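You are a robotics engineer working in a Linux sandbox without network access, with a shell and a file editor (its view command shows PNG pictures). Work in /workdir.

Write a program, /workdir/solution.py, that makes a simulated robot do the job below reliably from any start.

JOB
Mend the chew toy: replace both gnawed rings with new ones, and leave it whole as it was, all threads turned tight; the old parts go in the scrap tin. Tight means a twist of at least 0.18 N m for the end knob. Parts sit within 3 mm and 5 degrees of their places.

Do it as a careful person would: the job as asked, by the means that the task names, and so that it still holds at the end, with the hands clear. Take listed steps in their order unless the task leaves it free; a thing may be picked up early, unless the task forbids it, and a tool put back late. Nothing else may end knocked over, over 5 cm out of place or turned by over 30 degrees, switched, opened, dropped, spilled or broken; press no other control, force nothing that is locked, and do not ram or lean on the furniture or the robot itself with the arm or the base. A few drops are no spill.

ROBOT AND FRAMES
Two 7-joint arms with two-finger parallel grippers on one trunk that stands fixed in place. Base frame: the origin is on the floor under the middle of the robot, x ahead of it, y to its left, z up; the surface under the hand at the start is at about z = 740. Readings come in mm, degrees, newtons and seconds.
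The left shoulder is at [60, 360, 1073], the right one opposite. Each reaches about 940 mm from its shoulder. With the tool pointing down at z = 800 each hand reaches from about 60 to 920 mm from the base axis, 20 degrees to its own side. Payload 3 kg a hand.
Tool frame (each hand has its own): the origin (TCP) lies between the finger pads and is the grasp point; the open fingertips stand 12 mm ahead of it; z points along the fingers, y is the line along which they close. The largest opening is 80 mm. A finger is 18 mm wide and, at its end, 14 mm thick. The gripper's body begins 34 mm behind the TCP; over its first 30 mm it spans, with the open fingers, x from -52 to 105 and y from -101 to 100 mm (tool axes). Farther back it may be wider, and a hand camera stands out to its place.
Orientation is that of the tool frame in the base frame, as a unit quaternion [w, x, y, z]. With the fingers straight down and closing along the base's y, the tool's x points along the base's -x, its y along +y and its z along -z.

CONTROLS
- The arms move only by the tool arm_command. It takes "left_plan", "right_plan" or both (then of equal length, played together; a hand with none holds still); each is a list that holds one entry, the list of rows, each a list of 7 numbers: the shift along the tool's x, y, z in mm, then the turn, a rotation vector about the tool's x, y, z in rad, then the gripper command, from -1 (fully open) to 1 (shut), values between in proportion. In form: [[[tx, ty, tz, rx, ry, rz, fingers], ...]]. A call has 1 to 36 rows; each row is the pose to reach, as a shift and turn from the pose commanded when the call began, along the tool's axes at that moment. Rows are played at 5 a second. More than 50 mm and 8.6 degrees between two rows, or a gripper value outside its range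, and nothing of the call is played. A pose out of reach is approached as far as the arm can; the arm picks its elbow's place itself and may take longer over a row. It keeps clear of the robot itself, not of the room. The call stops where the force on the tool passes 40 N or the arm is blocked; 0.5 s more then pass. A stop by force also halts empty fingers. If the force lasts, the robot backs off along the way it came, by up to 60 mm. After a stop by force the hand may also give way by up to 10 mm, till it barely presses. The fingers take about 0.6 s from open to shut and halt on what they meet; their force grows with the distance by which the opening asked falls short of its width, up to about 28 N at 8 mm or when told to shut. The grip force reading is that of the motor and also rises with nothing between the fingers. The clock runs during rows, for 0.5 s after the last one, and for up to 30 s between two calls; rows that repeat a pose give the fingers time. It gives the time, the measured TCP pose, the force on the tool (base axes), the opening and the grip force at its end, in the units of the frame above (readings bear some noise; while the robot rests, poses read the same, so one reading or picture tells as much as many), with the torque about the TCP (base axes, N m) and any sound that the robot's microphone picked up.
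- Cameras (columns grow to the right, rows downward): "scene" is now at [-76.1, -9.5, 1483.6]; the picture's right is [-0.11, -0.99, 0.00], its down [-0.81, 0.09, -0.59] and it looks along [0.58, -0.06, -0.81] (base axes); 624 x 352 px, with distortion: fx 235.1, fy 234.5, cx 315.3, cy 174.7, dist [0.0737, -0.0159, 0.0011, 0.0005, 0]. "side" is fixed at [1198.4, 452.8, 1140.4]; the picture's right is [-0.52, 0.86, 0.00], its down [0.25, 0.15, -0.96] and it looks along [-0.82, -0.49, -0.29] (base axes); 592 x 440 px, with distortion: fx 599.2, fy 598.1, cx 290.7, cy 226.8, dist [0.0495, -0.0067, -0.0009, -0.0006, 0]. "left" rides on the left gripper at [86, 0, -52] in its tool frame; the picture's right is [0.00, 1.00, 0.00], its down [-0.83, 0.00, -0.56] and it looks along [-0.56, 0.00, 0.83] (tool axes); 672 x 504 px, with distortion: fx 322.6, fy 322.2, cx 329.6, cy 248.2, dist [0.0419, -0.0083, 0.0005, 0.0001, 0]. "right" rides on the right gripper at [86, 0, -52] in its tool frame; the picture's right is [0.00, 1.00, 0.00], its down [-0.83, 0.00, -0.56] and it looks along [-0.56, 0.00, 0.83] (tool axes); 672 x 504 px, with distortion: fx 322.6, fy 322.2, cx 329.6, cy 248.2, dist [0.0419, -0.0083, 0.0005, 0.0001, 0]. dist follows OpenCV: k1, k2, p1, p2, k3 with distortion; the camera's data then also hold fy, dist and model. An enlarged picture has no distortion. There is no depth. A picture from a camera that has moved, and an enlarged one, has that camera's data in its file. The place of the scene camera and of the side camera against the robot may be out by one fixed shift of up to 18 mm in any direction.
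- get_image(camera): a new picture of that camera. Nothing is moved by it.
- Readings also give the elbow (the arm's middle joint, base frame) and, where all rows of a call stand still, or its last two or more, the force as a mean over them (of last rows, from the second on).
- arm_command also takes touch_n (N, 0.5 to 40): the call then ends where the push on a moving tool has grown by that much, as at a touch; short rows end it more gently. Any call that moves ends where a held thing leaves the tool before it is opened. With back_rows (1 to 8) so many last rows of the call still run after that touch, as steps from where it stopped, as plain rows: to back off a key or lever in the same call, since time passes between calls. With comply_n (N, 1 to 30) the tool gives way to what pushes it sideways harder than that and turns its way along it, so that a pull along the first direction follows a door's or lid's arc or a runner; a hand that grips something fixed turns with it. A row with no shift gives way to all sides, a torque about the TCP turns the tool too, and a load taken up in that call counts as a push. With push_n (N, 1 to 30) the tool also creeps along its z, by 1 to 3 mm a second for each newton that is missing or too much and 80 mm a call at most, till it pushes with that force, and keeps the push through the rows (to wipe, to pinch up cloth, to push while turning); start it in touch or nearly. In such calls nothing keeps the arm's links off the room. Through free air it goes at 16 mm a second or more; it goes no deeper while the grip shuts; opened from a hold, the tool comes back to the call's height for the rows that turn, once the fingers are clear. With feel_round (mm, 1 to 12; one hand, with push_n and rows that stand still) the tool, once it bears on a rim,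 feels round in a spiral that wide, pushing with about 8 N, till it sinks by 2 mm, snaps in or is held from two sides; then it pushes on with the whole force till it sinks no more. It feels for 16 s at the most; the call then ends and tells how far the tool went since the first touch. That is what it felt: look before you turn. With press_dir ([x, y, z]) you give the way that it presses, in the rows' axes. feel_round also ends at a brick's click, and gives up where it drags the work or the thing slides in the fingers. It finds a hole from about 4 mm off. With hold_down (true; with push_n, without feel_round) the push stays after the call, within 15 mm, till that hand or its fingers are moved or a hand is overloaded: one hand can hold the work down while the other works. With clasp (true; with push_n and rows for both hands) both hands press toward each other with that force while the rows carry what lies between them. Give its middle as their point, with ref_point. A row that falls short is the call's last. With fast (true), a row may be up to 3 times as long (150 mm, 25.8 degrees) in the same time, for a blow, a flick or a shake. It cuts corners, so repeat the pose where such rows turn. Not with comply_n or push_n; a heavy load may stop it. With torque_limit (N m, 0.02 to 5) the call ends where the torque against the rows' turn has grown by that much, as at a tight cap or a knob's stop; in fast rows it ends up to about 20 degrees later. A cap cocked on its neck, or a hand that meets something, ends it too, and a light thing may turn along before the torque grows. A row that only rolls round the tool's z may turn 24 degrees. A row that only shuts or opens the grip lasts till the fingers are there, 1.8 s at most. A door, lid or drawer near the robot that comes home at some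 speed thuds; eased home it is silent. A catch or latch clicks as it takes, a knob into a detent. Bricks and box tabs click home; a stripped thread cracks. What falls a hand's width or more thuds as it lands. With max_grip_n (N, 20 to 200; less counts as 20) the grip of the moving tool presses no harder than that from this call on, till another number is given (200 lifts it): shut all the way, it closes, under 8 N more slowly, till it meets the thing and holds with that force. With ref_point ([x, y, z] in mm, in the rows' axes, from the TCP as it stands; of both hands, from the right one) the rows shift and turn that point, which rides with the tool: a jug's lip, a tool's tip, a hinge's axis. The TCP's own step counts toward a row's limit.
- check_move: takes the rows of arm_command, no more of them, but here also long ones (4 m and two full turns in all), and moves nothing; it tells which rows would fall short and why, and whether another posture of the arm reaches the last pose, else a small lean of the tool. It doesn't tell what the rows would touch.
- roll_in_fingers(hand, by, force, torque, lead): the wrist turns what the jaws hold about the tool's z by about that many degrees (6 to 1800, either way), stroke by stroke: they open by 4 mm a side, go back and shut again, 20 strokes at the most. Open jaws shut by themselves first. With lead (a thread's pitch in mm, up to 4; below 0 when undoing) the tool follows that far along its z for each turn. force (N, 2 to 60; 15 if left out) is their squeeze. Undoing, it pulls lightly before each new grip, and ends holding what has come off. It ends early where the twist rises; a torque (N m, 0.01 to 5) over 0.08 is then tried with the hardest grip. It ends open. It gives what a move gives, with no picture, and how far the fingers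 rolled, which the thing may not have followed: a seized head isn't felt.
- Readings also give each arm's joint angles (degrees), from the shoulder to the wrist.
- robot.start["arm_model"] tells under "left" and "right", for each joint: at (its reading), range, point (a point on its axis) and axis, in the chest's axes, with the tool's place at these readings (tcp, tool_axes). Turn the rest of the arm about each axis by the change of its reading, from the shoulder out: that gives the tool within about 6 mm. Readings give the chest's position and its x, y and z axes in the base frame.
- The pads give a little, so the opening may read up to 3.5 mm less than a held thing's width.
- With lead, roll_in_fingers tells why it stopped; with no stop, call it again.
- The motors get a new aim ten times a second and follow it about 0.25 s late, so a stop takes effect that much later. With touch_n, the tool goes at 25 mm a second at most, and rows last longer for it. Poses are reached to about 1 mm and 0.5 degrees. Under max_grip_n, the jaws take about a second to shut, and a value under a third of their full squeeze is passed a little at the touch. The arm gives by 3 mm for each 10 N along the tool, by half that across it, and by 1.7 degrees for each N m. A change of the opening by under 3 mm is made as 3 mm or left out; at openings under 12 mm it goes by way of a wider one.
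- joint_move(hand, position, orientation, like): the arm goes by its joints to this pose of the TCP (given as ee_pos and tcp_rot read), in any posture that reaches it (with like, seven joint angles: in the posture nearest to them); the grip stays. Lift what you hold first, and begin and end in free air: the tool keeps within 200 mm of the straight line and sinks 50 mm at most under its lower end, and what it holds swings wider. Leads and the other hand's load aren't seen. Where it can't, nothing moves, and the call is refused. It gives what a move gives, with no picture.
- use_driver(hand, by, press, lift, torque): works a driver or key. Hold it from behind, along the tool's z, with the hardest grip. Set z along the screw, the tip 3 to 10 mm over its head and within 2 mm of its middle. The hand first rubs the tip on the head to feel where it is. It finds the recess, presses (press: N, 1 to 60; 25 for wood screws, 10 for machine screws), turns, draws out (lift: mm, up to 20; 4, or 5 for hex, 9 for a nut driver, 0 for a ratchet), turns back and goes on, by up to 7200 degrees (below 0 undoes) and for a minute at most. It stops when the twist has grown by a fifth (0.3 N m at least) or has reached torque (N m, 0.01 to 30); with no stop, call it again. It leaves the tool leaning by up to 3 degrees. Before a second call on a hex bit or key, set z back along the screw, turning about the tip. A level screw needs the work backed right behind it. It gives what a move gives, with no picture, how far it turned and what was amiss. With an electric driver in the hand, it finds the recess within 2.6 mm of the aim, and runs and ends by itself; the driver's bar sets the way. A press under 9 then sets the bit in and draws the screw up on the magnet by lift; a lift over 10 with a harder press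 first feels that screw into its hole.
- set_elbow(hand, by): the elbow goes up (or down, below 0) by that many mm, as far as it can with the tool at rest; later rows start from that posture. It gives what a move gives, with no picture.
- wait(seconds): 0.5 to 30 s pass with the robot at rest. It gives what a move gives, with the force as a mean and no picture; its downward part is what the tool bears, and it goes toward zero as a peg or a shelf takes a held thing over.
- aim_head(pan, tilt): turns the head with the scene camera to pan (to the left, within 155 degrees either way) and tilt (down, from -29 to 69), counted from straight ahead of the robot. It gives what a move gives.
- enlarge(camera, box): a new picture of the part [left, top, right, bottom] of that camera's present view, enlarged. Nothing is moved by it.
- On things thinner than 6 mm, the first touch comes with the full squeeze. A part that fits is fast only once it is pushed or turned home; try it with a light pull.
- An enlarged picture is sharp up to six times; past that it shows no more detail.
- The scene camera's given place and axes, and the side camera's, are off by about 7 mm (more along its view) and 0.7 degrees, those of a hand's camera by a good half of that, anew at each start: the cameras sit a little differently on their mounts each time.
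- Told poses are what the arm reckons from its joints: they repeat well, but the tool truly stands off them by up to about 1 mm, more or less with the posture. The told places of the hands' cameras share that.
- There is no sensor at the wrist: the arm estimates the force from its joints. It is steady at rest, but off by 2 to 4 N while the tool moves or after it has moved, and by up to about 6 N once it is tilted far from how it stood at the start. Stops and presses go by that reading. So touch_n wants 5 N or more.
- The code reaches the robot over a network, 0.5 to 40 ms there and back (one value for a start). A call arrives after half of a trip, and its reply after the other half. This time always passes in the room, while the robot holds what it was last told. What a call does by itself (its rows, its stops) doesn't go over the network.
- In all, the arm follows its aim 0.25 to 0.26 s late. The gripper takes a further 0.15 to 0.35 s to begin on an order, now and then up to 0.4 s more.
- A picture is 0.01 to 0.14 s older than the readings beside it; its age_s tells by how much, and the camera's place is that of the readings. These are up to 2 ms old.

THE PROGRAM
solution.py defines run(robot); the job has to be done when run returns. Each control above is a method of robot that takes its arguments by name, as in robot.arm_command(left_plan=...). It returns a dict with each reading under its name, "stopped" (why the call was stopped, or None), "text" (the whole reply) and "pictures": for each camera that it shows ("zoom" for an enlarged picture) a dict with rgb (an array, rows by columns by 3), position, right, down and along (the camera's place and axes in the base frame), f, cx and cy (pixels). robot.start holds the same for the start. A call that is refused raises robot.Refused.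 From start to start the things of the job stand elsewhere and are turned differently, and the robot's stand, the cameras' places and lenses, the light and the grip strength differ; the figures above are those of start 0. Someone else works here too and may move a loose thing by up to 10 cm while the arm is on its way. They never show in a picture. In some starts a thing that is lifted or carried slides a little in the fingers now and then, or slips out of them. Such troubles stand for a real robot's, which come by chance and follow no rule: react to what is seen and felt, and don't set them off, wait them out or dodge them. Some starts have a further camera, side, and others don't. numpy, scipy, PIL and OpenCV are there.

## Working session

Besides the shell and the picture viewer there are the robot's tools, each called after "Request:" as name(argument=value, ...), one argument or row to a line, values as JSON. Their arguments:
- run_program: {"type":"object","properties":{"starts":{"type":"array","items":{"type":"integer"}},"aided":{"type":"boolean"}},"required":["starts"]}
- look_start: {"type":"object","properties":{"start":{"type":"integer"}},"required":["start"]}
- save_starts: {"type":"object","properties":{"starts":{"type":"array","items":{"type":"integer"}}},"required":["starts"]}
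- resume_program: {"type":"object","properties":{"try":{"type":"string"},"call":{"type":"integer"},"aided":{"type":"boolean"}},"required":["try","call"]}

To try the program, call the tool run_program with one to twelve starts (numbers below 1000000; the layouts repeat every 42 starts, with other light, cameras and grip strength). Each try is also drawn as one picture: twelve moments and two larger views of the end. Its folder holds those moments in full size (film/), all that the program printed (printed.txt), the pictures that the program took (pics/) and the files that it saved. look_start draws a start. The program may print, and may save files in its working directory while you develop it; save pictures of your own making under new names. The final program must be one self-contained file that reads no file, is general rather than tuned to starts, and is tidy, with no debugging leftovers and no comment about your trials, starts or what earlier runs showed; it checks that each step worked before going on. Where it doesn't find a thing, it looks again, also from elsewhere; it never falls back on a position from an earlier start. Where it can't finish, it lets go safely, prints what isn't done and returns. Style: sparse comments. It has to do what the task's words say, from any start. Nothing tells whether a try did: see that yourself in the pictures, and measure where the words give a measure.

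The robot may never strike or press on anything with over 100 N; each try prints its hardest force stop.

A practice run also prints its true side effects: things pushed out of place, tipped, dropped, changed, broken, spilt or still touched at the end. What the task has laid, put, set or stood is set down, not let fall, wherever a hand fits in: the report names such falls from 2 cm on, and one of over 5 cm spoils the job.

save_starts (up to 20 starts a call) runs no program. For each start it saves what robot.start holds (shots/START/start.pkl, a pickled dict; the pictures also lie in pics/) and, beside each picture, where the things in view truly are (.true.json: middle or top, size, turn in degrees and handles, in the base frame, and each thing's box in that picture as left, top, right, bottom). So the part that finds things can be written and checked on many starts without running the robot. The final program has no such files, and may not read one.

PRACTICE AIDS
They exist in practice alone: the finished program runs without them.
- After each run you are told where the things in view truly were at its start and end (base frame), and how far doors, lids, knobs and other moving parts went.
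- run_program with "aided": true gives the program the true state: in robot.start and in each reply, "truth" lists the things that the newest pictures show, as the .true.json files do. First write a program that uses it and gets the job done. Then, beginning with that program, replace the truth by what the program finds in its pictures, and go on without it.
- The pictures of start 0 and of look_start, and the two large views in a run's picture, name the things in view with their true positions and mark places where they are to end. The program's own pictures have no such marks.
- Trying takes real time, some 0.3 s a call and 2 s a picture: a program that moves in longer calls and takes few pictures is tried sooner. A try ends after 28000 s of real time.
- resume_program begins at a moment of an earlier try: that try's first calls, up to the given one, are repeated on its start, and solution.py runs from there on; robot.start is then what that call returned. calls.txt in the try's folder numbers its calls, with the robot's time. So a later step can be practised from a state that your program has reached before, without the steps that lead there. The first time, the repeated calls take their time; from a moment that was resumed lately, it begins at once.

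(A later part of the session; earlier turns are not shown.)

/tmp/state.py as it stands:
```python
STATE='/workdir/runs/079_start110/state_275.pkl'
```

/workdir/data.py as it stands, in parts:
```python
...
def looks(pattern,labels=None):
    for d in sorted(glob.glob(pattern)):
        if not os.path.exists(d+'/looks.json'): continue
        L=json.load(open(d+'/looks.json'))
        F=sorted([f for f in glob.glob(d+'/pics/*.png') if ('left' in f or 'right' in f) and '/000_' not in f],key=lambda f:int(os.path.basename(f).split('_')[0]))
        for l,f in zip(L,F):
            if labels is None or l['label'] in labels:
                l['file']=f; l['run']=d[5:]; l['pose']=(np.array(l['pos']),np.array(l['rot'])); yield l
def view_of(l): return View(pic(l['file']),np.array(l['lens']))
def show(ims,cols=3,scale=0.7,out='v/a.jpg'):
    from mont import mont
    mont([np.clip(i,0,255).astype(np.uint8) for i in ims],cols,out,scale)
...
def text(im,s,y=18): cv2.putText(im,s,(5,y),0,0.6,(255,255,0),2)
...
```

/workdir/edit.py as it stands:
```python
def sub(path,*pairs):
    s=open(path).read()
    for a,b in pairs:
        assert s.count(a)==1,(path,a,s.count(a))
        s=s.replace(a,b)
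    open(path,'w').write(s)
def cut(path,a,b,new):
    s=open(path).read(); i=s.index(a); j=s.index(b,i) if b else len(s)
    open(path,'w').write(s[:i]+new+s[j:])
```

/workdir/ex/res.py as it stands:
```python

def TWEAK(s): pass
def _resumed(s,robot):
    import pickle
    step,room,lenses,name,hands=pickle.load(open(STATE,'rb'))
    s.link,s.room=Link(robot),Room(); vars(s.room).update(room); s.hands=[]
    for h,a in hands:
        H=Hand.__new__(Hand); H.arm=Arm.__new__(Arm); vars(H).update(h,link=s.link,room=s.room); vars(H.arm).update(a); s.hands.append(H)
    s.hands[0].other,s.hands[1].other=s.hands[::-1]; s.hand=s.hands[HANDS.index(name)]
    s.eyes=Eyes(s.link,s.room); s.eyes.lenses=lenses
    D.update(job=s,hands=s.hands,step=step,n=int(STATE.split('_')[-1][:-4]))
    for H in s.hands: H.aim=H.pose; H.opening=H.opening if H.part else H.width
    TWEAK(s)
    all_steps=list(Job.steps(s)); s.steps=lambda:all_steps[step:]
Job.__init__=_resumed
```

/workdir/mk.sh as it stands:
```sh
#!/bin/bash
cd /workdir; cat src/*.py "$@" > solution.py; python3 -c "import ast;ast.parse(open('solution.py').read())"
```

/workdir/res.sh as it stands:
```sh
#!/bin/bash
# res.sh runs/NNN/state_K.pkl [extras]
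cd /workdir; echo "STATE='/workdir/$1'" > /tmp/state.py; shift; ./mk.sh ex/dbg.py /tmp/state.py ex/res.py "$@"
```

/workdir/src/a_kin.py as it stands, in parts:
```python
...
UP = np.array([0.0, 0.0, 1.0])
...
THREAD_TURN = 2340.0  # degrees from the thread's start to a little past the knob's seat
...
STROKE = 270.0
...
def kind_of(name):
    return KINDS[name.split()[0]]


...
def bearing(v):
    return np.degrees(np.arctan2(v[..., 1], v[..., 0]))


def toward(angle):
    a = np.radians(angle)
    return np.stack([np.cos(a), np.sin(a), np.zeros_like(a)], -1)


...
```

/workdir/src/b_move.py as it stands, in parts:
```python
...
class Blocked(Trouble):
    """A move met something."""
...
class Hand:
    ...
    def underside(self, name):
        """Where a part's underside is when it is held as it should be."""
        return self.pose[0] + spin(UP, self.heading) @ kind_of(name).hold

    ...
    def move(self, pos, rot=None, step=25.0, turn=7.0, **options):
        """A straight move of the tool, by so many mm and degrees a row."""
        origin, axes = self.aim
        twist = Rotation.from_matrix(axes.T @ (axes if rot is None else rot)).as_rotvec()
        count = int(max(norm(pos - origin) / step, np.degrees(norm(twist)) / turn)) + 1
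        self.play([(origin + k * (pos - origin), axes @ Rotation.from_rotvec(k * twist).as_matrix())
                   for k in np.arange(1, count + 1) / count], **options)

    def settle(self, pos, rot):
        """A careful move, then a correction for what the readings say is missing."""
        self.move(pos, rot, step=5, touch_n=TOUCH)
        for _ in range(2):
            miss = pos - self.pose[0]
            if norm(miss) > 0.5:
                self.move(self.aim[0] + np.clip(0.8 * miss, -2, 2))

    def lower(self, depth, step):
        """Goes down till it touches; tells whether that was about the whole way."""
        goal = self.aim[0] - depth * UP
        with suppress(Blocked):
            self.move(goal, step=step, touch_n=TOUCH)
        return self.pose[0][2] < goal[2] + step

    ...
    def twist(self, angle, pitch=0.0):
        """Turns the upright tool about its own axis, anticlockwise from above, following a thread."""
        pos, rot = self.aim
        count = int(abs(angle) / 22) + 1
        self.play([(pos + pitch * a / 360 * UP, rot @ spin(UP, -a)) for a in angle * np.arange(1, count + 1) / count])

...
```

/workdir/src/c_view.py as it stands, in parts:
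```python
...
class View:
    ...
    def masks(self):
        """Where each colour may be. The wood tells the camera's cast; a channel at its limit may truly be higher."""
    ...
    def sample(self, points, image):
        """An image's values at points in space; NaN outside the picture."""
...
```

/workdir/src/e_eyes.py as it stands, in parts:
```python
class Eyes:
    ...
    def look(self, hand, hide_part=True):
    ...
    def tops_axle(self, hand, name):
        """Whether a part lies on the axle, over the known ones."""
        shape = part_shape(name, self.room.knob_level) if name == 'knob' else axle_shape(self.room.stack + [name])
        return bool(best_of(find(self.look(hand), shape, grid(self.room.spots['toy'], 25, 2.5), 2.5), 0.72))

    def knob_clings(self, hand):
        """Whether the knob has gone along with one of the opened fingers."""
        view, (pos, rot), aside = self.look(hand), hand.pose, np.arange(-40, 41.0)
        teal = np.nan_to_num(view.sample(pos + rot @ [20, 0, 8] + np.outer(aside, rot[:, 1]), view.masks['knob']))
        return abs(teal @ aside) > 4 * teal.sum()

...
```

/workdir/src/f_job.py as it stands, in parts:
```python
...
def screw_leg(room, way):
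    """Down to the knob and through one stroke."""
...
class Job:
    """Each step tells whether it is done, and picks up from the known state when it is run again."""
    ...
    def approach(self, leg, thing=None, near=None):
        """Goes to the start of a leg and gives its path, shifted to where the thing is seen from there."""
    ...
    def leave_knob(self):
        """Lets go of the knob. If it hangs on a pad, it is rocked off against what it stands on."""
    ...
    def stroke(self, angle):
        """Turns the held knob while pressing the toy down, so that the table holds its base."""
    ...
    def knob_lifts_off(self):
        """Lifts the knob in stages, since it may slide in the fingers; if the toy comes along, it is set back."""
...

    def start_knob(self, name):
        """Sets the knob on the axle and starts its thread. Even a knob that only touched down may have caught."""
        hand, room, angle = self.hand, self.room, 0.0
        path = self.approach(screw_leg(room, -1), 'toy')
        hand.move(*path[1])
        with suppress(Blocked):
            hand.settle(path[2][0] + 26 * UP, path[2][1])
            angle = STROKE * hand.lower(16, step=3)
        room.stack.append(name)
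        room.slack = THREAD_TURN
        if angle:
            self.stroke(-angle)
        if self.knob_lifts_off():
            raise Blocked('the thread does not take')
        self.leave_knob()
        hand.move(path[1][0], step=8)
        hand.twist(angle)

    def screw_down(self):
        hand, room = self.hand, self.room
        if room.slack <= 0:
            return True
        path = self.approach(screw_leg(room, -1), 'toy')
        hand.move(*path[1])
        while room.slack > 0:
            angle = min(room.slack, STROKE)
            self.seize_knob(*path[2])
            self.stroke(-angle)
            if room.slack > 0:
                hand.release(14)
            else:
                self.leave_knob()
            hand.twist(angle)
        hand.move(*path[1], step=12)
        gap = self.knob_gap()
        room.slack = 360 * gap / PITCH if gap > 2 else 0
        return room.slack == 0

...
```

```bash
cd /workdir && cat t_show.py; awk '$1>=284 && $1<=300' runs/083_start110/log.txt | cut -c1-170; sed -n 18,26p runs/083_start110/calls.txt | cut -c1-140; python3 - <<'EOF'
exec(open('data.py').read())
ims=[]
for l in looks('runs/083_start110'):
    if 286<=l['n']<=302:
        v=view_of(l); im=v.rgb.copy(); text(im,f"{l['n']} {l['label']}"); ims.append(im); print(l['n'],l['pose'][0],l['width'],[(t['centre'],t['tilt']) for t in l['truth'] if 'knob' in t['name'] or 'axle' in t['name']])
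show(ims,scale=0.6)
EOF
```

```text
exec(open('data.py').read())
ims=[]
for l in looks(sys.argv[1]):
    if int(sys.argv[2])<=l['n']<=int(sys.argv[3]):
        im=view_of(l).rgb.copy(); text(im,f"{l['n']} {l['label']}"); ims.append(im)
show(ims,4,0.62)
287 !  slide knob arm_command [  0.5   0.1 -21.4   0. ] [  0.1  -0.1 -25.4   0. ]
287       carried [-44.2 -50.  900.   15. ] hazard 11.5 strain [4.] off 1 [ 38.5  24.3 -17.6 112.2  10.4  45.   50.8]
288    note toy True 1.00 [596.2 105.    0. ] chew t [596, 105, 797] y-152 t0
288       at left [632.1 131.  907.4] heading -144 clear [145.7]
290 !  # arm_command | stopped in row 5 (left hand): the force on the tool changed by as much as was asked; the commanded pose now lies on the row's line, as far along as
291    band 811.1 [595.9 104.9 890.1] chew t [596, 105, 797] y-152 t0 | end kn [596, 105, 865] y-43 t0
293    band 817.8 [595.9 105.4 896.4] chew t [596, 105, 803] y-152 t0 | end kn [596, 105, 871] y-43 t0
294       lowered False [ 0.8 -0.6 -2. ] [ 0.8 -0.1  4.3]
296    clings False
298 == screw_down t 436.6 [596.5 105.1 906.5] 69.1
300 !  note toy False 0.27  chew t [588, 105, 797] y-152 t0
18 28.5 s joint_move
19 28.5 s get_image
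20 30.2 s arm_command
21 32.9 s arm_command
22 34.8 s arm_command
23 35.5 s arm_command
24 36.2 s arm_command
25 37.0 s arm_command
26 40.1 s arm_command
288 [632.1 131.  907.4] 55.2 [([596.0, 105.0, 797.0], 0), ([632.0, 131.0, 882.0], 0)]
291 [595.9 104.9 890.1] 55.2 [([596.0, 105.0, 797.0], 0), ([596.0, 105.0, 865.0], 0)]
293 [595.9 105.4 896.4] 55.2 [([596.0, 105.0, 803.0], 0), ([596.0, 105.0, 871.0], 0)]
296 [596.8 104.7 894.4] 69.1 [([588.0, 105.0, 797.0], 0), ([644.0, 69.0, 769.0], 90)]
300 [626.7 138.6 906.5] 69.1 [([588.0, 105.0, 797.0], 0), ([642.0, 42.0, 769.0], 90)]
302 [624.4 154.9 997.7] 69.1 [([588.0, 105.0, 797.0], 0), ([642.0, 42.0, 769.0], 90)]
```

View /workdir/v/a.jpg

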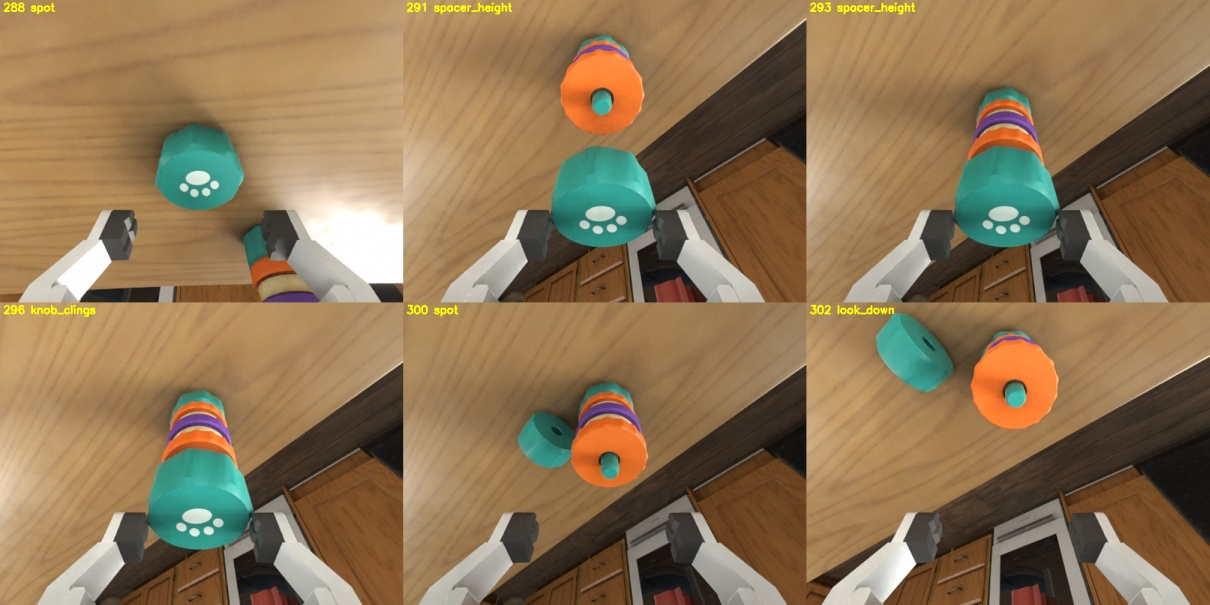

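```bash
cd /workdir && cat > /tmp/e.py <<'EOF'
from edit import *
sub('src/e_eyes.py',('''    def knob_clings(self, hand):
''','''    def check_knob(self, hand):
        """Makes sure that the held knob has not slid down in the fingers."""
        view = self.look(hand, False)
        edge = hand.underside('knob') + kind_of('knob').radius * toward(hand.heading)
        if np.all(view.sample(edge - np.outer(np.arange(7), UP), view.masks['knob']) > 0.5):
            raise Blocked('the knob slides in the fingers')

    def knob_clings(self, hand):
'''))
sub('src/f_job.py',('''        hand, room, angle = self.hand, self.room, 0.0
        path = self.approach(screw_leg(room, -1), 'toy')
''','''        hand, room, angle = self.hand, self.room, 0.0
        self.eyes.check_knob(hand)
        path = self.approach(screw_leg(room, -1), 'toy')
        self.eyes.check_knob(hand)
'''),('''        hand.twist(angle)

    def screw_down''','''        hand.twist(angle)
        if not self.eyes.tops_axle(hand, name):
            room.stack.remove(name)

    def screw_down'''))
EOF
PYTHONPATH=. python3 /tmp/e.py && python3 - <<'EOF'
exec(open('data.py').read())
out=[]
for l in list(looks('runs/04[69]_*'))+list(looks('runs/053_*'))+list(looks('runs/07[189]_*')):
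    if l['part']=='knob' and l['label'] in('spot','vacant') and l['pose'][1][2,2]<-0.99:
        v=view_of(l); h=bearing(l['pose'][1][:,0]); edge=l['pose'][0]-17*UP+28.5*toward(h)
        m=v.sample(edge-np.outer(np.arange(-10,40),UP),v.masks['knob'])>0.5
        out.append((int(m.argmin())-10,l['run'],l['n'],l['label']))
print(np.unique([o[0] for o in out],return_counts=True)); print([o for o in out if o[0]>2 or o[0]<-6])
EOF
./res.sh runs/079_start110/state_275.pkl && echo ok
```

```text
(array([-5, -4, -3, -2, -1,  3, 12, 16]), array([ 1, 19, 48, 30, 10,  1,  3,  2]))
[(12, '049_start21', 129, 'vacant'), (12, '049_start21', 134, 'vacant'), (12, '049_start21', 139, 'vacant'), (3, '078_start111', 116, 'vacant'), (16, '079_start110', 286, 'spot'), (16, '079_start110', 291, 'vacant')]
ok
```

```bash
cd /workdir && cat > /tmp/e.py <<'EOF'
from edit import *
sub('src/e_eyes.py',("np.outer(np.arange(7), UP)","np.outer(np.arange(4), UP)"))
cut('src/f_job.py',"    def start_knob(self, name):","    def screw_down(self):",'''    def start_knob(self, name):
        """Sets the knob on the axle and turns it so that the thread takes."""
        hand, room = self.hand, self.room
        self.eyes.check_knob(hand)
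        path = self.approach(screw_leg(room, -1), 'toy')
        self.eyes.check_knob(hand)
        hand.move(*path[1])
        hand.settle(path[2][0] + 26 * UP, path[2][1])
        hand.lower(16, step=3)
        room.stack.append(name)
        room.slack = THREAD_TURN
        self.stroke(-STROKE)
        if self.knob_lifts_off():
            raise Blocked('the thread does not take')
        self.leave_knob()
        hand.move(path[1][0], step=8)
        hand.twist(STROKE)
        if not self.eyes.tops_axle(hand, name):
            room.stack.remove(name)

''')
EOF
PYTHONPATH=. python3 /tmp/e.py && ./res.sh runs/079_start110/state_275.pkl && echo ok
```

```text
ok
```

Request:
resume_program(
  try="079_start110",
  call=275,
  aided=true,
)

```text
start 110: the program ran to its end; ended at 637 s after 165 calls; force stops 0; side effects: none; picture: runs/084_start110/film.png
truly, at the start (base frame, mm): chew toy axle middle [592.0, 104.0, 797.0], turned -165.0 degrees; nub ring middle [592.0, 104.0, 777.0], turned -165.0 degrees; new treat ring middle [526.0, -57.0, 747.0], turned -150.0 degrees; spacer ring middle [592.0, 104.0, 805.0], turned -165.0 degrees; new treat ring middle [762.0, -94.0, 747.0], turned 50.0 degrees; nub ring middle [592.0, 104.0, 833.0], turned -165.0 degrees; end knob middle [592.0, 104.0, 855.0], turned -165.0 degrees; gnawed ring middle [592.0, 104.0, 791.0], turned -165.0 degrees; gnawed ring middle [592.0, 104.0, 819.0], turned -165.0 degrees; scrap top [356.0, 46.0, 744.0], turned 174.0 degrees; leaflet middle [502.0, -231.0, 873.0], turned 174.0 degrees; scrap tin middle [356.0, 46.0, 751.0], turned 174.0 degrees
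truly, at the end (base frame, mm): chew toy axle middle [597.0, 105.0, 797.0], turned -175.0 degrees; nub ring middle [597.0, 105.0, 777.0], turned -175.0 degrees; new treat ring middle [597.0, 105.0, 791.0], turned -153.0 degrees; spacer ring middle [597.0, 105.0, 805.0], turned -155.0 degrees; new treat ring middle [597.0, 105.0, 819.0], turned 76.0 degrees; nub ring middle [597.0, 105.0, 833.0], turned 173.0 degrees; end knob middle [597.0, 105.0, 855.0], turned 167.0 degrees; gnawed ring middle [360.0, 75.0, 751.0], turned -175.0 degrees; gnawed ring middle [354.0, 18.0, 751.0], turned -115.0 degrees; scrap top [356.0, 46.0, 744.0], turned 174.0 degrees; leaflet middle [502.0, -231.0, 873.0], turned 174.0 degrees
The chew toy is mended.
```

```bash
cd /workdir && grep -E '>|!|band|==|gap|tops|note' runs/084_start110/log.txt | cut -c1-150 | head -40
```

```text
275 == bring knob axle t 0
280    note knob True 1.00 [651.8 -14.    0. ] end kn [652, -14, 755] y-3 t0
289    note toy True 1.00 [596.1 104.7   0. ] chew t [596, 105, 797] y-152 t0
302    band 808.2 [595.9 104.7 865.5] chew t [596, 104, 797] y-155 t0 | end kn [596, 104, 864] y44 t0
304    band 815.6 [595.9 105.  872.3] chew t [596, 105, 803] y-155 t0 | end kn [597, 105, 870] y44 t0
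310    tops knob True 1.00 chew t [597, 104, 797] y-155 t0 end kn [597, 104, 864] y44 t0
310 == screw_down t 449.4 [595.7 104.5 907.4] 70.4
312    note toy True 1.00 [596.5 104.6   0. ] chew t [597, 104, 797] y-155 t0
402    gap -0.1 chew t [596, 105, 797] y151 t0 | end kn [596, 105, 855] y133 t0
402 == make_tight t 577.0 [596.1 104.6 907. ] 15.8
408    note toy True 0.97 0.26 [597.  105.4   0. ] chew t [596, 105, 797] y151 t0
438    note toy True 1.00 [596.8 105.8   0. ] chew t [597, 105, 797] y-175 t0
438 == withdraw t 632.3 [596.7 105.3 906.1] 70.4
```

```bash
cd /workdir && cat > ex/tmp.py <<'EOF'

def TWEAK(s):
    h=s.hand=s.hands[0]; h.part='knob'; h.opening=0; h.tilt=0; h.jolted=False; del s.room.spots['knob']
EOF
./res.sh runs/079_start110/state_275.pkl ex/tmp.py && echo ok
```

```text
ok
```

Request:
resume_program(
  try="079_start110",
  call=284,
  aided=true,
)

```text
start 110: the program ran to its end; ended at 638 s after 160 calls; force stops 0; side effects: none; picture: runs/085_start110/film.png
truly, at the start (base frame, mm): chew toy axle middle [592.0, 104.0, 797.0], turned -165.0 degrees; nub ring middle [592.0, 104.0, 777.0], turned -165.0 degrees; new treat ring middle [526.0, -57.0, 747.0], turned -150.0 degrees; spacer ring middle [592.0, 104.0, 805.0], turned -165.0 degrees; new treat ring middle [762.0, -94.0, 747.0], turned 50.0 degrees; nub ring middle [592.0, 104.0, 833.0], turned -165.0 degrees; end knob middle [592.0, 104.0, 855.0], turned -165.0 degrees; gnawed ring middle [592.0, 104.0, 791.0], turned -165.0 degrees; gnawed ring middle [592.0, 104.0, 819.0], turned -165.0 degrees; scrap top [356.0, 46.0, 744.0], turned 174.0 degrees; leaflet middle [502.0, -231.0, 873.0], turned 174.0 degrees; scrap tin middle [356.0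, 46.0, 751.0], turned 174.0 degrees
truly, at the end (base frame, mm): chew toy axle middle [598.0, 106.0, 797.0], turned -176.0 degrees; nub ring middle [598.0, 106.0, 777.0], turned -177.0 degrees; new treat ring middle [598.0, 106.0, 791.0], turned -155.0 degrees; spacer ring middle [598.0, 106.0, 805.0], turned -156.0 degrees; new treat ring middle [598.0, 106.0, 819.0], turned 75.0 degrees; nub ring middle [598.0, 106.0, 833.0], turned 171.0 degrees; end knob middle [598.0, 106.0, 855.0], turned 166.0 degrees; gnawed ring middle [360.0, 75.0, 751.0], turned -175.0 degrees; gnawed ring middle [354.0, 18.0, 751.0], turned -115.0 degrees; scrap top [356.0, 46.0, 744.0], turned 174.0 degrees; leaflet middle [502.0, -231.0, 873.0], turned 174.0 degrees
The chew toy is mended.
```

```bash
cd /workdir && grep -E '>|!|band|==|gap|tops|note|lowered' runs/085_start110/log.txt | cut -c1-150 | head -40
```

```text
275 == bring knob axle t 0
278    note toy True 1.00 [596.3 104.8   0. ] chew t [596, 105, 797] y-152 t0
284       lowered True [ -0.3   0.8 -15.6] [0.5 0.8 0.6]
292    band 808.5 [596.4 104.2 865.7] chew t [597, 104, 797] y-151 t0 | end kn [597, 104, 864] y43 t0
294    band 815.8 [596.3 105.1 871.5] chew t [596, 105, 803] y-151 t0 | end kn [596, 105, 869] y43 t0
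295       lowered True [ 0.  -0.4 -6. ] [0.4 0.5 0.3]
300    tops knob True 1.00 chew t [596, 105, 797] y-151 t0 end kn [596, 105, 864] y43 t0
300 == screw_down t 448.8 [596.8 105.7 907.3] 70.7
302    note toy True 0.98 [596.  104.1   0. ] chew t [596, 105, 797] y-151 t0
395       lowered False [  0.2  -0.4 -12.9] [0. 0. 0.]
396    gap 0.2 chew t [597, 106, 797] y151 t0 | end kn [597, 106, 855] y133 t0
396 == make_tight t 579.3 [595.5 104.  906.5] 15.8
402    note toy True 0.99 0.23 [597.6 106.2   0. ] chew t [597, 106, 797] y151 t0
433    note toy True 1.00 [597.6 106.7   0. ] chew t [598, 106, 797] y-176 t0
433 == withdraw t 633.2 [597.  105.6 906. ] 70.4
```

```bash
cd /workdir && cat > ex/tmp.py <<'EOF'

def TWEAK(s):
    highs=[21,14,7]; pick=Job.pick_up
    def pick_up(s,name,path):
        a,(p,R)=path; pick(s,name,[a,(p+(highs.pop(0) if highs else 0)*UP,R)])
    Job.pick_up=pick_up
    Job.screw_down=lambda s:True; Job.make_tight=lambda s:True
EOF
./res.sh runs/079_start110/state_275.pkl ex/tmp.py && echo ok
```

```text
ok
```

Request:
resume_program(
  try="079_start110",
  call=275,
  aided=true,
)

```text
start 110: the program ran to its end; ended at 514 s after 79 calls; force stops 0; side effects: none; picture: runs/086_start110/film.png
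truly, at the start (base frame, mm): chew toy axle middle [592.0, 104.0, 797.0], turned -165.0 degrees; nub ring middle [592.0, 104.0, 777.0], turned -165.0 degrees; new treat ring middle [526.0, -57.0, 747.0], turned -150.0 degrees; spacer ring middle [592.0, 104.0, 805.0], turned -165.0 degrees; new treat ring middle [762.0, -94.0, 747.0], turned 50.0 degrees; nub ring middle [592.0, 104.0, 833.0], turned -165.0 degrees; end knob middle [592.0, 104.0, 855.0], turned -165.0 degrees; gnawed ring middle [592.0, 104.0, 791.0], turned -165.0 degrees; gnawed ring middle [592.0, 104.0, 819.0], turned -165.0 degrees; scrap top [356.0, 46.0, 744.0], turned 174.0 degrees; leaflet middle [502.0, -231.0, 873.0], turned 174.0 degrees; scrap tin middle [356.0, 46.0, 751.0], turned 174.0 degrees
truly, at the end (base frame, mm): chew toy axle middle [596.0, 106.0, 797.0], turned -152.0 degrees; nub ring middle [596.0, 106.0, 777.0], turned -152.0 degrees; new treat ring middle [596.0, 106.0, 791.0], turned -130.0 degrees; spacer ring middle [596.0, 106.0, 805.0], turned -131.0 degrees; new treat ring middle [596.0, 106.0, 819.0], turned 100.0 degrees; nub ring middle [596.0, 106.0, 833.0], turned -162.0 degrees; end knob middle [596.0, 106.0, 864.0], turned 96.0 degrees; gnawed ring middle [360.0, 75.0, 751.0], turned -175.0 degrees; gnawed ring middle [354.0, 18.0, 751.0], turned -115.0 degrees; scrap top [356.0, 46.0, 744.0], turned 174.0 degrees; leaflet middle [502.0, -231.0, 873.0], turned 174.0 degrees
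The chew toy is mended.
```

```bash
cd /workdir && grep -E '>|!|band|==|gap|tops|note|lowered' runs/086_start110/log.txt | cut -c1-150 | head -40
```

```text
275 == bring knob axle t 0
280    note knob True 1.00 [651.7 -14.1   0. ] end kn [652, -14, 755] y-3 t0
285 !! TROUBLE in bring : the knob slides in the fingers < bring start_knob check_knob
285 == back_off t 419.4 [652.  -13.6 806.9] 55.5
285 == bring knob axle t 419.4
289 !  # arm_command | stopped in row 8 (left hand): the force on the tool changed by as much as was asked; the commanded pose now lies on the row's l
289       lowered False [  0.4   0.2 -29.4] [0. 0. 0.]
293    note knob True 1.00 [742.1  -6.1   0. ] end kn [742, -6, 755] y-20 t0
293 == bring knob axle t 430.7
295    note knob True 1.00 [742.1  -6.2   0. ] end kn [742, -6, 755] y-20 t0
300 !! TROUBLE in bring : the knob slides in the fingers < bring start_knob check_knob
300 == back_off t 439.6 [741.8  -5.8 806.8] 55.8
300 == bring knob axle t 439.6
304 !  # arm_command | stopped in row 10 (left hand): the force on the tool changed by as much as was asked; the commanded pose now lies on the row's 
304       lowered False [  0.6   0.  -35.8] [0. 0. 0.]
308    note knob True 1.00 [672.5 -15.3   0. ] end kn [672, -15, 755] y-51 t0
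308 == bring knob axle t 450.3
310    note knob True 1.00 0.25 [672.5 -15.4   0. ] end kn [672, -15, 755] y-51 t0
315 !! TROUBLE in bring : the knob slides in the fingers < bring start_knob check_knob
315 == back_off t 459.4 [672.5 -15.8 807. ] 56.7
315 == bring knob axle t 459.4
319 !  # arm_command | stopped in row 10 (left hand): the force on the tool changed by as much as was asked; the commanded pose now lies on the row's 
319       lowered False [  1.1  -0.6 -43.3] [0. 0. 0.]
323    note knob True 1.00 [671.7 -15.1   0. ] end kn [672, -15, 755] y-130 t0
323 == bring knob axle t 472.1
325    note knob True 1.00 0.24 [671.7 -15.6   0. ] end kn [672, -15, 755] y-130 t0
332    note toy True 1.00 [595.9 104.8   0. ] chew t [596, 105, 797] y-152 t0
338       lowered True [  0.2  -0.3 -15.4] [-0.2  0.2  0.2]
344    band 810.1 [596.  104.8 865.6] chew t [596, 105, 797] y-152 t0 | end kn [596, 105, 864] y96 t0
346    band 818.0 [595.5 105.1 872. ] chew t [596, 106, 803] y-152 t1 | end kn [596, 105, 870] y96 t1
347       lowered True [-0.1 -0.2 -6.3] [-0.5  0.1 -0.1]
352    tops knob True 1.00 chew t [596, 106, 797] y-152 t0 end kn [596, 106, 864] y96 t0
352 == withdraw t 509.3 [595.8 105.  906.9] 70.7
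```

```bash
cd /workdir && awk 'length>120{print FILENAME":"FNR}' src/*.py; ./mk.sh ex/dbg.py && echo built; df -h . | tail -1
```

```text
built
/dev/vda        252G  5.3G   76G   7% /
```

Request:
run_program(
  starts=[123,124,125,126,127,128,129,130,131,132,133,134],
  aided=true,
)

```text
start 123: the program ran to its end; ended at 451 s after 252 calls; force stops 0; side effects: none; picture: runs/087_start123/film.png
truly, at the start (base frame, mm): chew toy axle middle [574.0, 150.0, 797.0], turned -154.0 degrees; nub ring middle [574.0, 150.0, 777.0], turned -154.0 degrees; new treat ring middle [801.0, 9.0, 747.0], turned -42.0 degrees; spacer ring middle [574.0, 150.0, 805.0], turned -154.0 degrees; new treat ring middle [703.0, 63.0, 747.0], turned 147.0 degrees; nub ring middle [574.0, 150.0, 833.0], turned -154.0 degrees; end knob middle [574.0, 150.0, 855.0], turned -154.0 degrees; gnawed ring middle [574.0, 150.0, 791.0], turned -154.0 degrees; gnawed ring middle [574.0, 150.0, 819.0], turned -154.0 degrees; scrap top [378.0, 121.0, 744.0], turned -174.0 degrees; leaflet middle [587.0, -173.0, 873.0], turned -173.0 degrees; scrap tin middle [378.0, 121.0, 751.0], turned -174.0 degrees
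truly, at the end (base frame, mm): chew toy axle middle [576.0, 151.0, 797.0], turned -137.0 degrees; nub ring middle [576.0, 151.0, 777.0], turned -137.0 degrees; new treat ring middle [831.0, -57.0, 747.0], turned -43.0 degrees; spacer ring middle [576.0, 151.0, 805.0], turned -155.0 degrees; new treat ring middle [576.0, 151.0, 791.0], turned 87.0 degrees; nub ring middle [492.0, 219.0, 747.0], turned -136.0 degrees; end knob middle [653.0, 228.0, 755.0], turned 152.0 degrees; gnawed ring middle [381.0, 92.0, 751.0], turned -163.0 degrees; gnawed ring middle [375.0, 151.0, 751.0], turned -159.0 degrees; scrap top [378.0, 120.0, 744.0], turned -174.0 degrees
Not done, since neither hand gets there: move treat 2 to the axle; move nub 2 to the axle; screw the knob on tight

start 124: the program ran to its end; ended at 676 s after 476 calls; force stops 0; side effects: none; picture: runs/087_start124/film.png
truly, at the start (base frame, mm): chew toy axle middle [674.0, -137.0, 797.0], turned -162.0 degrees; nub ring middle [674.0, -137.0, 777.0], turned -162.0 degrees; new treat ring middle [809.0, -110.0, 747.0], turned 72.0 degrees; spacer ring middle [674.0, -137.0, 805.0], turned -162.0 degrees; new treat ring middle [698.0, 54.0, 747.0], turned -38.0 degrees; nub ring middle [674.0, -137.0, 833.0], turned -162.0 degrees; end knob middle [674.0, -137.0, 855.0], turned -162.0 degrees; gnawed ring middle [674.0, -137.0, 791.0], turned -162.0 degrees; gnawed ring middle [674.0, -137.0, 819.0], turned -162.0 degrees; scrap top [512.0, -15.0, 744.0], turned -87.0 degrees; leaflet middle [479.0, -286.0, 873.0], turned 176.0 degrees; scrap tin middle [512.0, -15.0, 751.0], turned -87.0 degrees
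truly, at the end (base frame, mm): chew toy axle middle [672.0, -135.0, 797.0], turned -170.0 degrees; nub ring middle [672.0, -134.0, 777.0], turned -170.0 degrees; new treat ring middle [672.0, -135.0, 791.0], turned 96.0 degrees; spacer ring middle [672.0, -135.0, 805.0], turned -130.0 degrees; new treat ring middle [672.0, -135.0, 819.0], turned -24.0 degrees; nub ring middle [672.0, -135.0, 833.0], turned -142.0 degrees; end knob middle [672.0, -135.0, 855.0], turned 20.0 degrees; gnawed ring middle [538.0, -9.0, 751.0], turned -109.0 degrees; gnawed ring middle [481.0, -13.0, 751.0], turned -101.0 degrees; scrap top [511.0, -11.0, 744.0], turned -86.0 degrees; leaflet middle [479.0, -287.0, 873.0], turned 176.0 degrees
The chew toy is mended.

start 125: the program ran to its end; ended at 754 s after 517 calls; force stops 0; side effects: none; picture: runs/087_start125/film.png
truly, at the start (base frame, mm): chew toy axle middle [808.0, -137.0, 797.0], turned -145.0 degrees; nub ring middle [808.0, -137.0, 777.0], turned -145.0 degrees; new treat ring middle [606.0, -63.0, 747.0], turned -64.0 degrees; spacer ring middle [808.0, -137.0, 805.0], turned -145.0 degrees; new treat ring middle [687.0, -120.0, 747.0], turned -41.0 degrees; nub ring middle [808.0, -137.0, 833.0], turned -145.0 degrees; end knob middle [808.0, -137.0, 855.0], turned -145.0 degrees; gnawed ring middle [808.0, -137.0, 791.0], turned -145.0 degrees; gnawed ring middle [808.0, -137.0, 819.0], turned -145.0 degrees; scrap top [397.0, -95.0, 744.0], turned -178.0 degrees; leaflet middle [562.0, -354.0, 873.0], turned -180.0 degrees; scrap tin middle [397.0, -95.0, 751.0], turned -178.0 degrees; folded teal t-shirt middle [933.0, -462.0, 771.0], turned 3.0 degrees
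truly, at the end (base frame, mm): chew toy axle middle [803.0, -137.0, 797.0], turned -141.0 degrees; nub ring middle [804.0, -137.0, 777.0], turned -141.0 degrees; new treat ring middle [803.0, -137.0, 819.0], turned -130.0 degrees; spacer ring middle [804.0, -137.0, 805.0], turned -111.0 degrees; new treat ring middle [804.0, -137.0, 791.0], turned -16.0 degrees; nub ring middle [803.0, -137.0, 833.0], turned 78.0 degrees; end knob middle [803.0, -137.0, 855.0], turned -57.0 degrees; gnawed ring middle [395.0, -66.0, 751.0], turned 111.0 degrees; gnawed ring middle [398.0, -123.0, 751.0], turned 109.0 degrees; scrap top [397.0, -95.0, 744.0], turned -178.0 degrees; leaflet middle [562.0, -354.0, 873.0], turned -180.0 degrees
The chew toy is mended.

start 126: the program ran to its end; ended at 657 s after 461 calls; force stops 0; side effects: none; picture: runs/087_start126/film.png
truly, at the start (base frame, mm): chew toy axle middle [664.0, 107.0, 797.0], turned -165.0 degrees; nub ring middle [664.0, 107.0, 777.0], turned -165.0 degrees; new treat ring middle [554.0, -93.0, 747.0], turned -56.0 degrees; spacer ring middle [664.0, 107.0, 805.0], turned -165.0 degrees; new treat ring middle [761.0, 0.0, 747.0], turned -151.0 degrees; nub ring middle [664.0, 107.0, 833.0], turned -165.0 degrees; end knob middle [664.0, 107.0, 855.0], turned -165.0 degrees; gnawed ring middle [664.0, 107.0, 791.0], turned -165.0 degrees; gnawed ring middle [664.0, 107.0, 819.0], turned -165.0 degrees; scrap top [374.0, 48.0, 744.0], turned 177.0 degrees; leaflet middle [524.0, -276.0, 873.0], turned -178.0 degrees; scrap tin middle [374.0, 48.0, 751.0], turned 177.0 degrees
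truly, at the end (base frame, mm): chew toy axle middle [667.0, 108.0, 797.0], turned -173.0 degrees; nub ring middle [668.0, 108.0, 777.0], turned -173.0 degrees; new treat ring middle [667.0, 108.0, 819.0], turned 22.0 degrees; spacer ring middle [667.0, 108.0, 805.0], turned 177.0 degrees; new treat ring middle [667.0, 108.0, 791.0], turned -152.0 degrees; nub ring middle [667.0, 108.0, 833.0], turned -134.0 degrees; end knob middle [667.0, 108.0, 855.0], turned -22.0 degrees; gnawed ring middle [372.0, 20.0, 751.0], turned -85.0 degrees; gnawed ring middle [376.0, 78.0, 751.0], turned 159.0 degrees; scrap top [374.0, 48.0, 744.0], turned 177.0 degrees; leaflet middle [524.0, -276.0, 873.0], turned -178.0 degrees
The chew toy is mended.

start 127: the program ran to its end; ended at 715 s after 520 calls; force stops 0; side effects: none; picture: runs/087_start127/film.png
truly, at the start (base frame, mm): chew toy axle middle [657.0, 1.0, 797.0], turned 154.0 degrees; nub ring middle [657.0, 1.0, 777.0], turned 154.0 degrees; new treat ring middle [468.0, 21.0, 747.0], turned 82.0 degrees; spacer ring middle [657.0, 1.0, 805.0], turned 154.0 degrees; new treat ring middle [734.0, -103.0, 747.0], turned -156.0 degrees; nub ring middle [657.0, 1.0, 833.0], turned 154.0 degrees; end knob middle [657.0, 1.0, 855.0], turned 154.0 degrees; gnawed ring middle [657.0, 1.0, 791.0], turned 154.0 degrees; gnawed ring middle [657.0, 1.0, 819.0], turned 154.0 degrees; scrap top [565.0, -129.0, 744.0], turned 110.0 degrees; leaflet middle [486.0, -345.0, 873.0], turned 178.0 degrees; scrap tin middle [565.0, -129.0, 751.0], turned 110.0 degrees; folded teal t-shirt middle [865.0, -416.0, 771.0], turned 3.0 degrees; folded teal t-shirt middle [861.0, -418.0, 750.0], turned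 1.0 degrees
truly, at the end (base frame, mm): chew toy axle middle [661.0, -1.0, 797.0], turned 55.0 degrees; nub ring middle [662.0, -2.0, 777.0], turned 56.0 degrees; new treat ring middle [661.0, -2.0, 819.0], turned 108.0 degrees; spacer ring middle [661.0, -2.0, 805.0], turned 70.0 degrees; new treat ring middle [661.0, -2.0, 791.0], turned -171.0 degrees; nub ring middle [661.0, -2.0, 833.0], turned 37.0 degrees; end knob middle [661.0, -1.0, 855.0], turned 155.0 degrees; gnawed ring middle [538.0, -139.0, 751.0], turned 66.0 degrees; gnawed ring middle [594.0, -120.0, 751.0], turned 59.0 degrees; scrap top [565.0, -129.0, 744.0], turned 110.0 degrees; leaflet middle [486.0, -345.0, 873.0], turned 178.0 degrees
The chew toy is mended.

start 128: the program ran to its end; ended at 655 s after 463 calls; force stops 0; side effects: none; picture: runs/087_start128/film.png
truly, at the start (base frame, mm): chew toy axle middle [666.0, -34.0, 797.0], turned -173.0 degrees; nub ring middle [666.0, -34.0, 777.0], turned -173.0 degrees; new treat ring middle [694.0, 110.0, 747.0], turned 116.0 degrees; spacer ring middle [666.0, -34.0, 805.0], turned -173.0 degrees; new treat ring middle [884.0, -85.0, 747.0], turned -1.0 degrees; nub ring middle [666.0, -34.0, 833.0], turned -173.0 degrees; end knob middle [666.0, -34.0, 855.0], turned -173.0 degrees; gnawed ring middle [666.0, -34.0, 791.0], turned -173.0 degrees; gnawed ring middle [666.0, -34.0, 819.0], turned -173.0 degrees; scrap top [416.0, 79.0, 744.0], turned 165.0 degrees; leaflet middle [483.0, -229.0, 873.0], turned 169.0 degrees
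truly, at the end (base frame, mm): chew toy axle middle [665.0, -35.0, 797.0], turned -136.0 degrees; nub ring middle [665.0, -35.0, 777.0], turned -136.0 degrees; new treat ring middle [665.0, -35.0, 791.0], turned 136.0 degrees; spacer ring middle [665.0, -35.0, 805.0], turned -86.0 degrees; new treat ring middle [665.0, -34.0, 819.0], turned 78.0 degrees; nub ring middle [665.0, -35.0, 833.0], turned -178.0 degrees; end knob middle [665.0, -35.0, 855.0], turned -67.0 degrees; gnawed ring middle [424.0, 107.0, 751.0], turned 169.0 degrees; gnawed ring middle [408.0, 50.0, 751.0], turned 160.0 degrees; scrap top [416.0, 79.0, 744.0], turned 165.0 degrees; leaflet middle [483.0, -229.0, 873.0], turned 169.0 degrees
The chew toy is mended.

start 129: the program ran to its end; ended at 634 s after 449 calls; force stops 0; side effects: none; picture: runs/087_start129/film.png
truly, at the start (base frame, mm): chew toy axle middle [580.0, 87.0, 797.0], turned -143.0 degrees; nub ring middle [580.0, 87.0, 777.0], turned -143.0 degrees; new treat ring middle [544.0, -23.0, 747.0], turned 146.0 degrees; spacer ring middle [580.0, 87.0, 805.0], turned -143.0 degrees; new treat ring middle [768.0, -120.0, 747.0], turned 65.0 degrees; nub ring middle [580.0, 87.0, 833.0], turned -143.0 degrees; end knob middle [580.0, 87.0, 855.0], turned -143.0 degrees; gnawed ring middle [580.0, 87.0, 791.0], turned -143.0 degrees; gnawed ring middle [580.0, 87.0, 819.0], turned -143.0 degrees; scrap top [373.0, -25.0, 744.0], turned -171.0 degrees; leaflet middle [575.0, -307.0, 873.0], turned -172.0 degrees
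truly, at the end (base frame, mm): chew toy axle middle [578.0, 88.0, 797.0], turned -150.0 degrees; nub ring middle [578.0, 89.0, 777.0], turned -150.0 degrees; new treat ring middle [578.0, 88.0, 791.0], turned 101.0 degrees; spacer ring middle [578.0, 88.0, 805.0], turned -110.0 degrees; new treat ring middle [578.0, 88.0, 819.0], turned 99.0 degrees; nub ring middle [578.0, 88.0, 833.0], turned -162.0 degrees; end knob middle [578.0, 88.0, 855.0], turned -83.0 degrees; gnawed ring middle [377.0, -51.0, 751.0], turned -129.0 degrees; gnawed ring middle [367.0, 4.0, 751.0], turned -94.0 degrees; scrap top [373.0, -25.0, 744.0], turned -171.0 degrees; leaflet middle [575.0, -307.0, 873.0], turned -172.0 degrees
The chew toy is mended.

start 130: the program ran to its end; ended at 631 s after 442 calls; force stops 0; side effects: none; picture: runs/087_start130/film.png
truly, at the start (base frame, mm): chew toy axle middle [549.0, -120.0, 797.0], turned -124.0 degrees; nub ring middle [549.0, -120.0, 777.0], turned -124.0 degrees; new treat ring middle [661.0, -172.0, 747.0], turned 7.0 degrees; spacer ring middle [549.0, -120.0, 805.0], turned -124.0 degrees; new treat ring middle [723.0, -37.0, 747.0], turned -137.0 degrees; nub ring middle [549.0, -120.0, 833.0], turned -124.0 degrees; end knob middle [549.0, -120.0, 855.0], turned -124.0 degrees; gnawed ring middle [549.0, -120.0, 791.0], turned -124.0 degrees; gnawed ring middle [549.0, -120.0, 819.0], turned -124.0 degrees; scrap top [321.0, -79.0, 744.0], turned 179.0 degrees; leaflet middle [483.0, -402.0, 873.0], turned -175.0 degrees; scrap tin middle [321.0, -79.0, 751.0], turned 179.0 degrees; folded teal t-shirt middle [835.0, -478.0, 771.0], turned 0.0 degrees; folded teal t-shirt middle [831.0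, -480.0, 750.0], turned -3.0 degrees
truly, at the end (base frame, mm): chew toy axle middle [553.0, -119.0, 797.0], turned -103.0 degrees; nub ring middle [554.0, -119.0, 777.0], turned -103.0 degrees; new treat ring middle [554.0, -119.0, 791.0], turned 27.0 degrees; spacer ring middle [554.0, -119.0, 805.0], turned -43.0 degrees; new treat ring middle [554.0, -119.0, 819.0], turned -169.0 degrees; nub ring middle [554.0, -119.0, 833.0], turned -157.0 degrees; end knob middle [553.0, -119.0, 855.0], turned -20.0 degrees; gnawed ring middle [321.0, -108.0, 751.0], turned -144.0 degrees; gnawed ring middle [321.0, -50.0, 751.0], turned -85.0 degrees; scrap top [321.0, -79.0, 744.0], turned 179.0 degrees; leaflet middle [483.0, -402.0, 873.0], turned -175.0 degrees
The chew toy is mended.

start 131: the program ran to its end; ended at 630 s after 453 calls; force stops 0; side effects: none; picture: runs/087_start131/film.png
truly, at the start (base frame, mm): chew toy axle middle [544.0, 117.0, 797.0], turned -170.0 degrees; nub ring middle [544.0, 117.0, 777.0], turned -170.0 degrees; new treat ring middle [717.0, 62.0, 747.0], turned -61.0 degrees; spacer ring middle [544.0, 117.0, 805.0], turned -170.0 degrees; new treat ring middle [873.0, 77.0, 747.0], turned 33.0 degrees; nub ring middle [544.0, 117.0, 833.0], turned -170.0 degrees; end knob middle [544.0, 117.0, 855.0], turned -170.0 degrees; gnawed ring middle [544.0, 117.0, 791.0], turned -170.0 degrees; gnawed ring middle [544.0, 117.0, 819.0], turned -170.0 degrees; scrap top [316.0, 66.0, 744.0], turned -177.0 degrees; leaflet middle [477.0, -162.0, 873.0], turned 177.0 degrees; folded teal t-shirt middle [856.0, -297.0, 771.0], turned 4.0 degrees; folded teal t-shirt middle [853.0, -299.0, 750.0], turned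 1.0 degrees; scrap tin middle [316.0, 66.0, 751.0], turned -177.0 degrees
truly, at the end (base frame, mm): chew toy axle middle [544.0, 120.0, 797.0], turned 177.0 degrees; nub ring middle [545.0, 119.0, 777.0], turned 173.0 degrees; new treat ring middle [544.0, 120.0, 791.0], turned -16.0 degrees; spacer ring middle [544.0, 120.0, 805.0], turned -158.0 degrees; new treat ring middle [544.0, 120.0, 819.0], turned -109.0 degrees; nub ring middle [544.0, 120.0, 833.0], turned -158.0 degrees; end knob middle [544.0, 120.0, 855.0], turned 69.0 degrees; gnawed ring middle [316.0, 97.0, 751.0], turned -174.0 degrees; gnawed ring middle [318.0, 40.0, 751.0], turned 177.0 degrees; scrap top [316.0, 66.0, 744.0], turned -177.0 degrees
The chew toy is mended.

start 132: the program ran to its end; ended at 357 s after 239 calls; force stops 0; side effects: none; picture: runs/087_start132/film.png
truly, at the start (base frame, mm): chew toy axle middle [743.0, 90.0, 797.0], turned -109.0 degrees; nub ring middle [743.0, 90.0, 777.0], turned -109.0 degrees; new treat ring middle [615.0, -5.0, 747.0], turned 54.0 degrees; spacer ring middle [743.0, 90.0, 805.0], turned -109.0 degrees; new treat ring middle [801.0, 197.0, 747.0], turned -25.0 degrees; nub ring middle [743.0, 90.0, 833.0], turned -109.0 degrees; end knob middle [743.0, 90.0, 855.0], turned -109.0 degrees; gnawed ring middle [743.0, 90.0, 791.0], turned -109.0 degrees; gnawed ring middle [743.0, 90.0, 819.0], turned -109.0 degrees; scrap top [457.0, 73.0, 744.0], turned 179.0 degrees; leaflet middle [620.0, -239.0, 873.0], turned -178.0 degrees; scrap tin middle [457.0, 73.0, 751.0], turned 179.0 degrees
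truly, at the end (base frame, mm): chew toy axle middle [743.0, 89.0, 797.0], turned -86.0 degrees; nub ring middle [742.0, 90.0, 777.0], turned -85.0 degrees; new treat ring middle [615.0, -5.0, 747.0], turned 54.0 degrees; spacer ring middle [739.0, 193.0, 747.0], turned -140.0 degrees; new treat ring middle [801.0, 197.0, 747.0], turned -25.0 degrees; nub ring middle [544.0, 178.0, 747.0], turned -78.0 degrees; end knob middle [615.0, 148.0, 755.0], turned 169.0 degrees; gnawed ring middle [458.0, 102.0, 751.0], turned -26.0 degrees; gnawed ring middle [458.0, 44.0, 751.0], turned -137.0 degrees; scrap top [457.0, 73.0, 744.0], turned 179.0 degrees
Not done, since the left hand met something: move treat 1 to the axle; move spacer to the axle; move treat 2 to the axle; move nub 2 to the axle; screw the knob on tight

start 133: the program ran to its end; ended at 656 s after 451 calls; force stops 0; side effects: none; picture: runs/087_start133/film.png
truly, at the start (base frame, mm): chew toy axle middle [775.0, 242.0, 797.0], turned 174.0 degrees; nub ring middle [775.0, 242.0, 777.0], turned 174.0 degrees; new treat ring middle [641.0, 69.0, 747.0], turned 99.0 degrees; spacer ring middle [775.0, 242.0, 805.0], turned 174.0 degrees; new treat ring middle [672.0, 167.0, 747.0], turned 35.0 degrees; nub ring middle [775.0, 242.0, 833.0], turned 174.0 degrees; end knob middle [775.0, 242.0, 855.0], turned 174.0 degrees; gnawed ring middle [775.0, 242.0, 791.0], turned 174.0 degrees; gnawed ring middle [775.0, 242.0, 819.0], turned 174.0 degrees; scrap top [503.0, 110.0, 744.0], turned -26.0 degrees; leaflet middle [515.0, -158.0, 873.0], turned 177.0 degrees; scrap tin middle [503.0, 110.0, 751.0], turned -26.0 degrees
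truly, at the end (base frame, mm): chew toy axle middle [774.0, 240.0, 797.0], turned -147.0 degrees; nub ring middle [775.0, 240.0, 777.0], turned -147.0 degrees; new treat ring middle [774.0, 240.0, 819.0], turned 81.0 degrees; spacer ring middle [775.0, 240.0, 805.0], turned -117.0 degrees; new treat ring middle [774.0, 240.0, 791.0], turned -12.0 degrees; nub ring middle [774.0, 240.0, 833.0], turned -59.0 degrees; end knob middle [774.0, 240.0, 855.0], turned -76.0 degrees; gnawed ring middle [517.0, 138.0, 751.0], turned 147.0 degrees; gnawed ring middle [492.0, 85.0, 751.0], turned 144.0 degrees; scrap top [503.0, 110.0, 744.0], turned -26.0 degrees
The chew toy is mended.

start 134: the program ran to its end; ended at 636 s after 468 calls; force stops 0; side effects: none; picture: runs/087_start134/film.png
truly, at the start (base frame, mm): chew toy axle middle [616.0, -39.0, 797.0], turned -105.0 degrees; nub ring middle [616.0, -39.0, 777.0], turned -105.0 degrees; new treat ring middle [772.0, -101.0, 747.0], turned 27.0 degrees; spacer ring middle [616.0, -39.0, 805.0], turned -105.0 degrees; new treat ring middle [534.0, -213.0, 747.0], turned -115.0 degrees; nub ring middle [616.0, -39.0, 833.0], turned -105.0 degrees; end knob middle [616.0, -39.0, 855.0], turned -105.0 degrees; gnawed ring middle [616.0, -39.0, 791.0], turned -105.0 degrees; gnawed ring middle [616.0, -39.0, 819.0], turned -105.0 degrees; scrap top [465.0, -77.0, 744.0], turned 13.0 degrees; leaflet middle [451.0, -395.0, 873.0], turned 169.0 degrees; scrap tin middle [465.0, -77.0, 751.0], turned 13.0 degrees; folded teal t-shirt middle [795.0, -516.0, 771.0], turned -5.0 degrees; folded teal t-shirt middle [792.0, -518.0, 750.0], turned -8.0 degrees
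truly, at the end (base frame, mm): chew toy axle middle [617.0, -37.0, 797.0], turned -116.0 degrees; nub ring middle [616.0, -36.0, 777.0], turned -116.0 degrees; new treat ring middle [616.0, -37.0, 791.0], turned 47.0 degrees; spacer ring middle [616.0, -37.0, 805.0], turned -136.0 degrees; new treat ring middle [616.0, -37.0, 819.0], turned 174.0 degrees; nub ring middle [616.0, -36.0, 833.0], turned -158.0 degrees; end knob middle [617.0, -37.0, 855.0], turned -1.0 degrees; gnawed ring middle [457.0, -48.0, 751.0], turned -66.0 degrees; gnawed ring middle [471.0, -105.0, 751.0], turned -66.0 degrees; scrap top [465.0, -77.0, 744.0], turned 13.0 degrees; leaflet middle [451.0, -395.0, 873.0], turned 169.0 degrees
The chew toy is mended.
```

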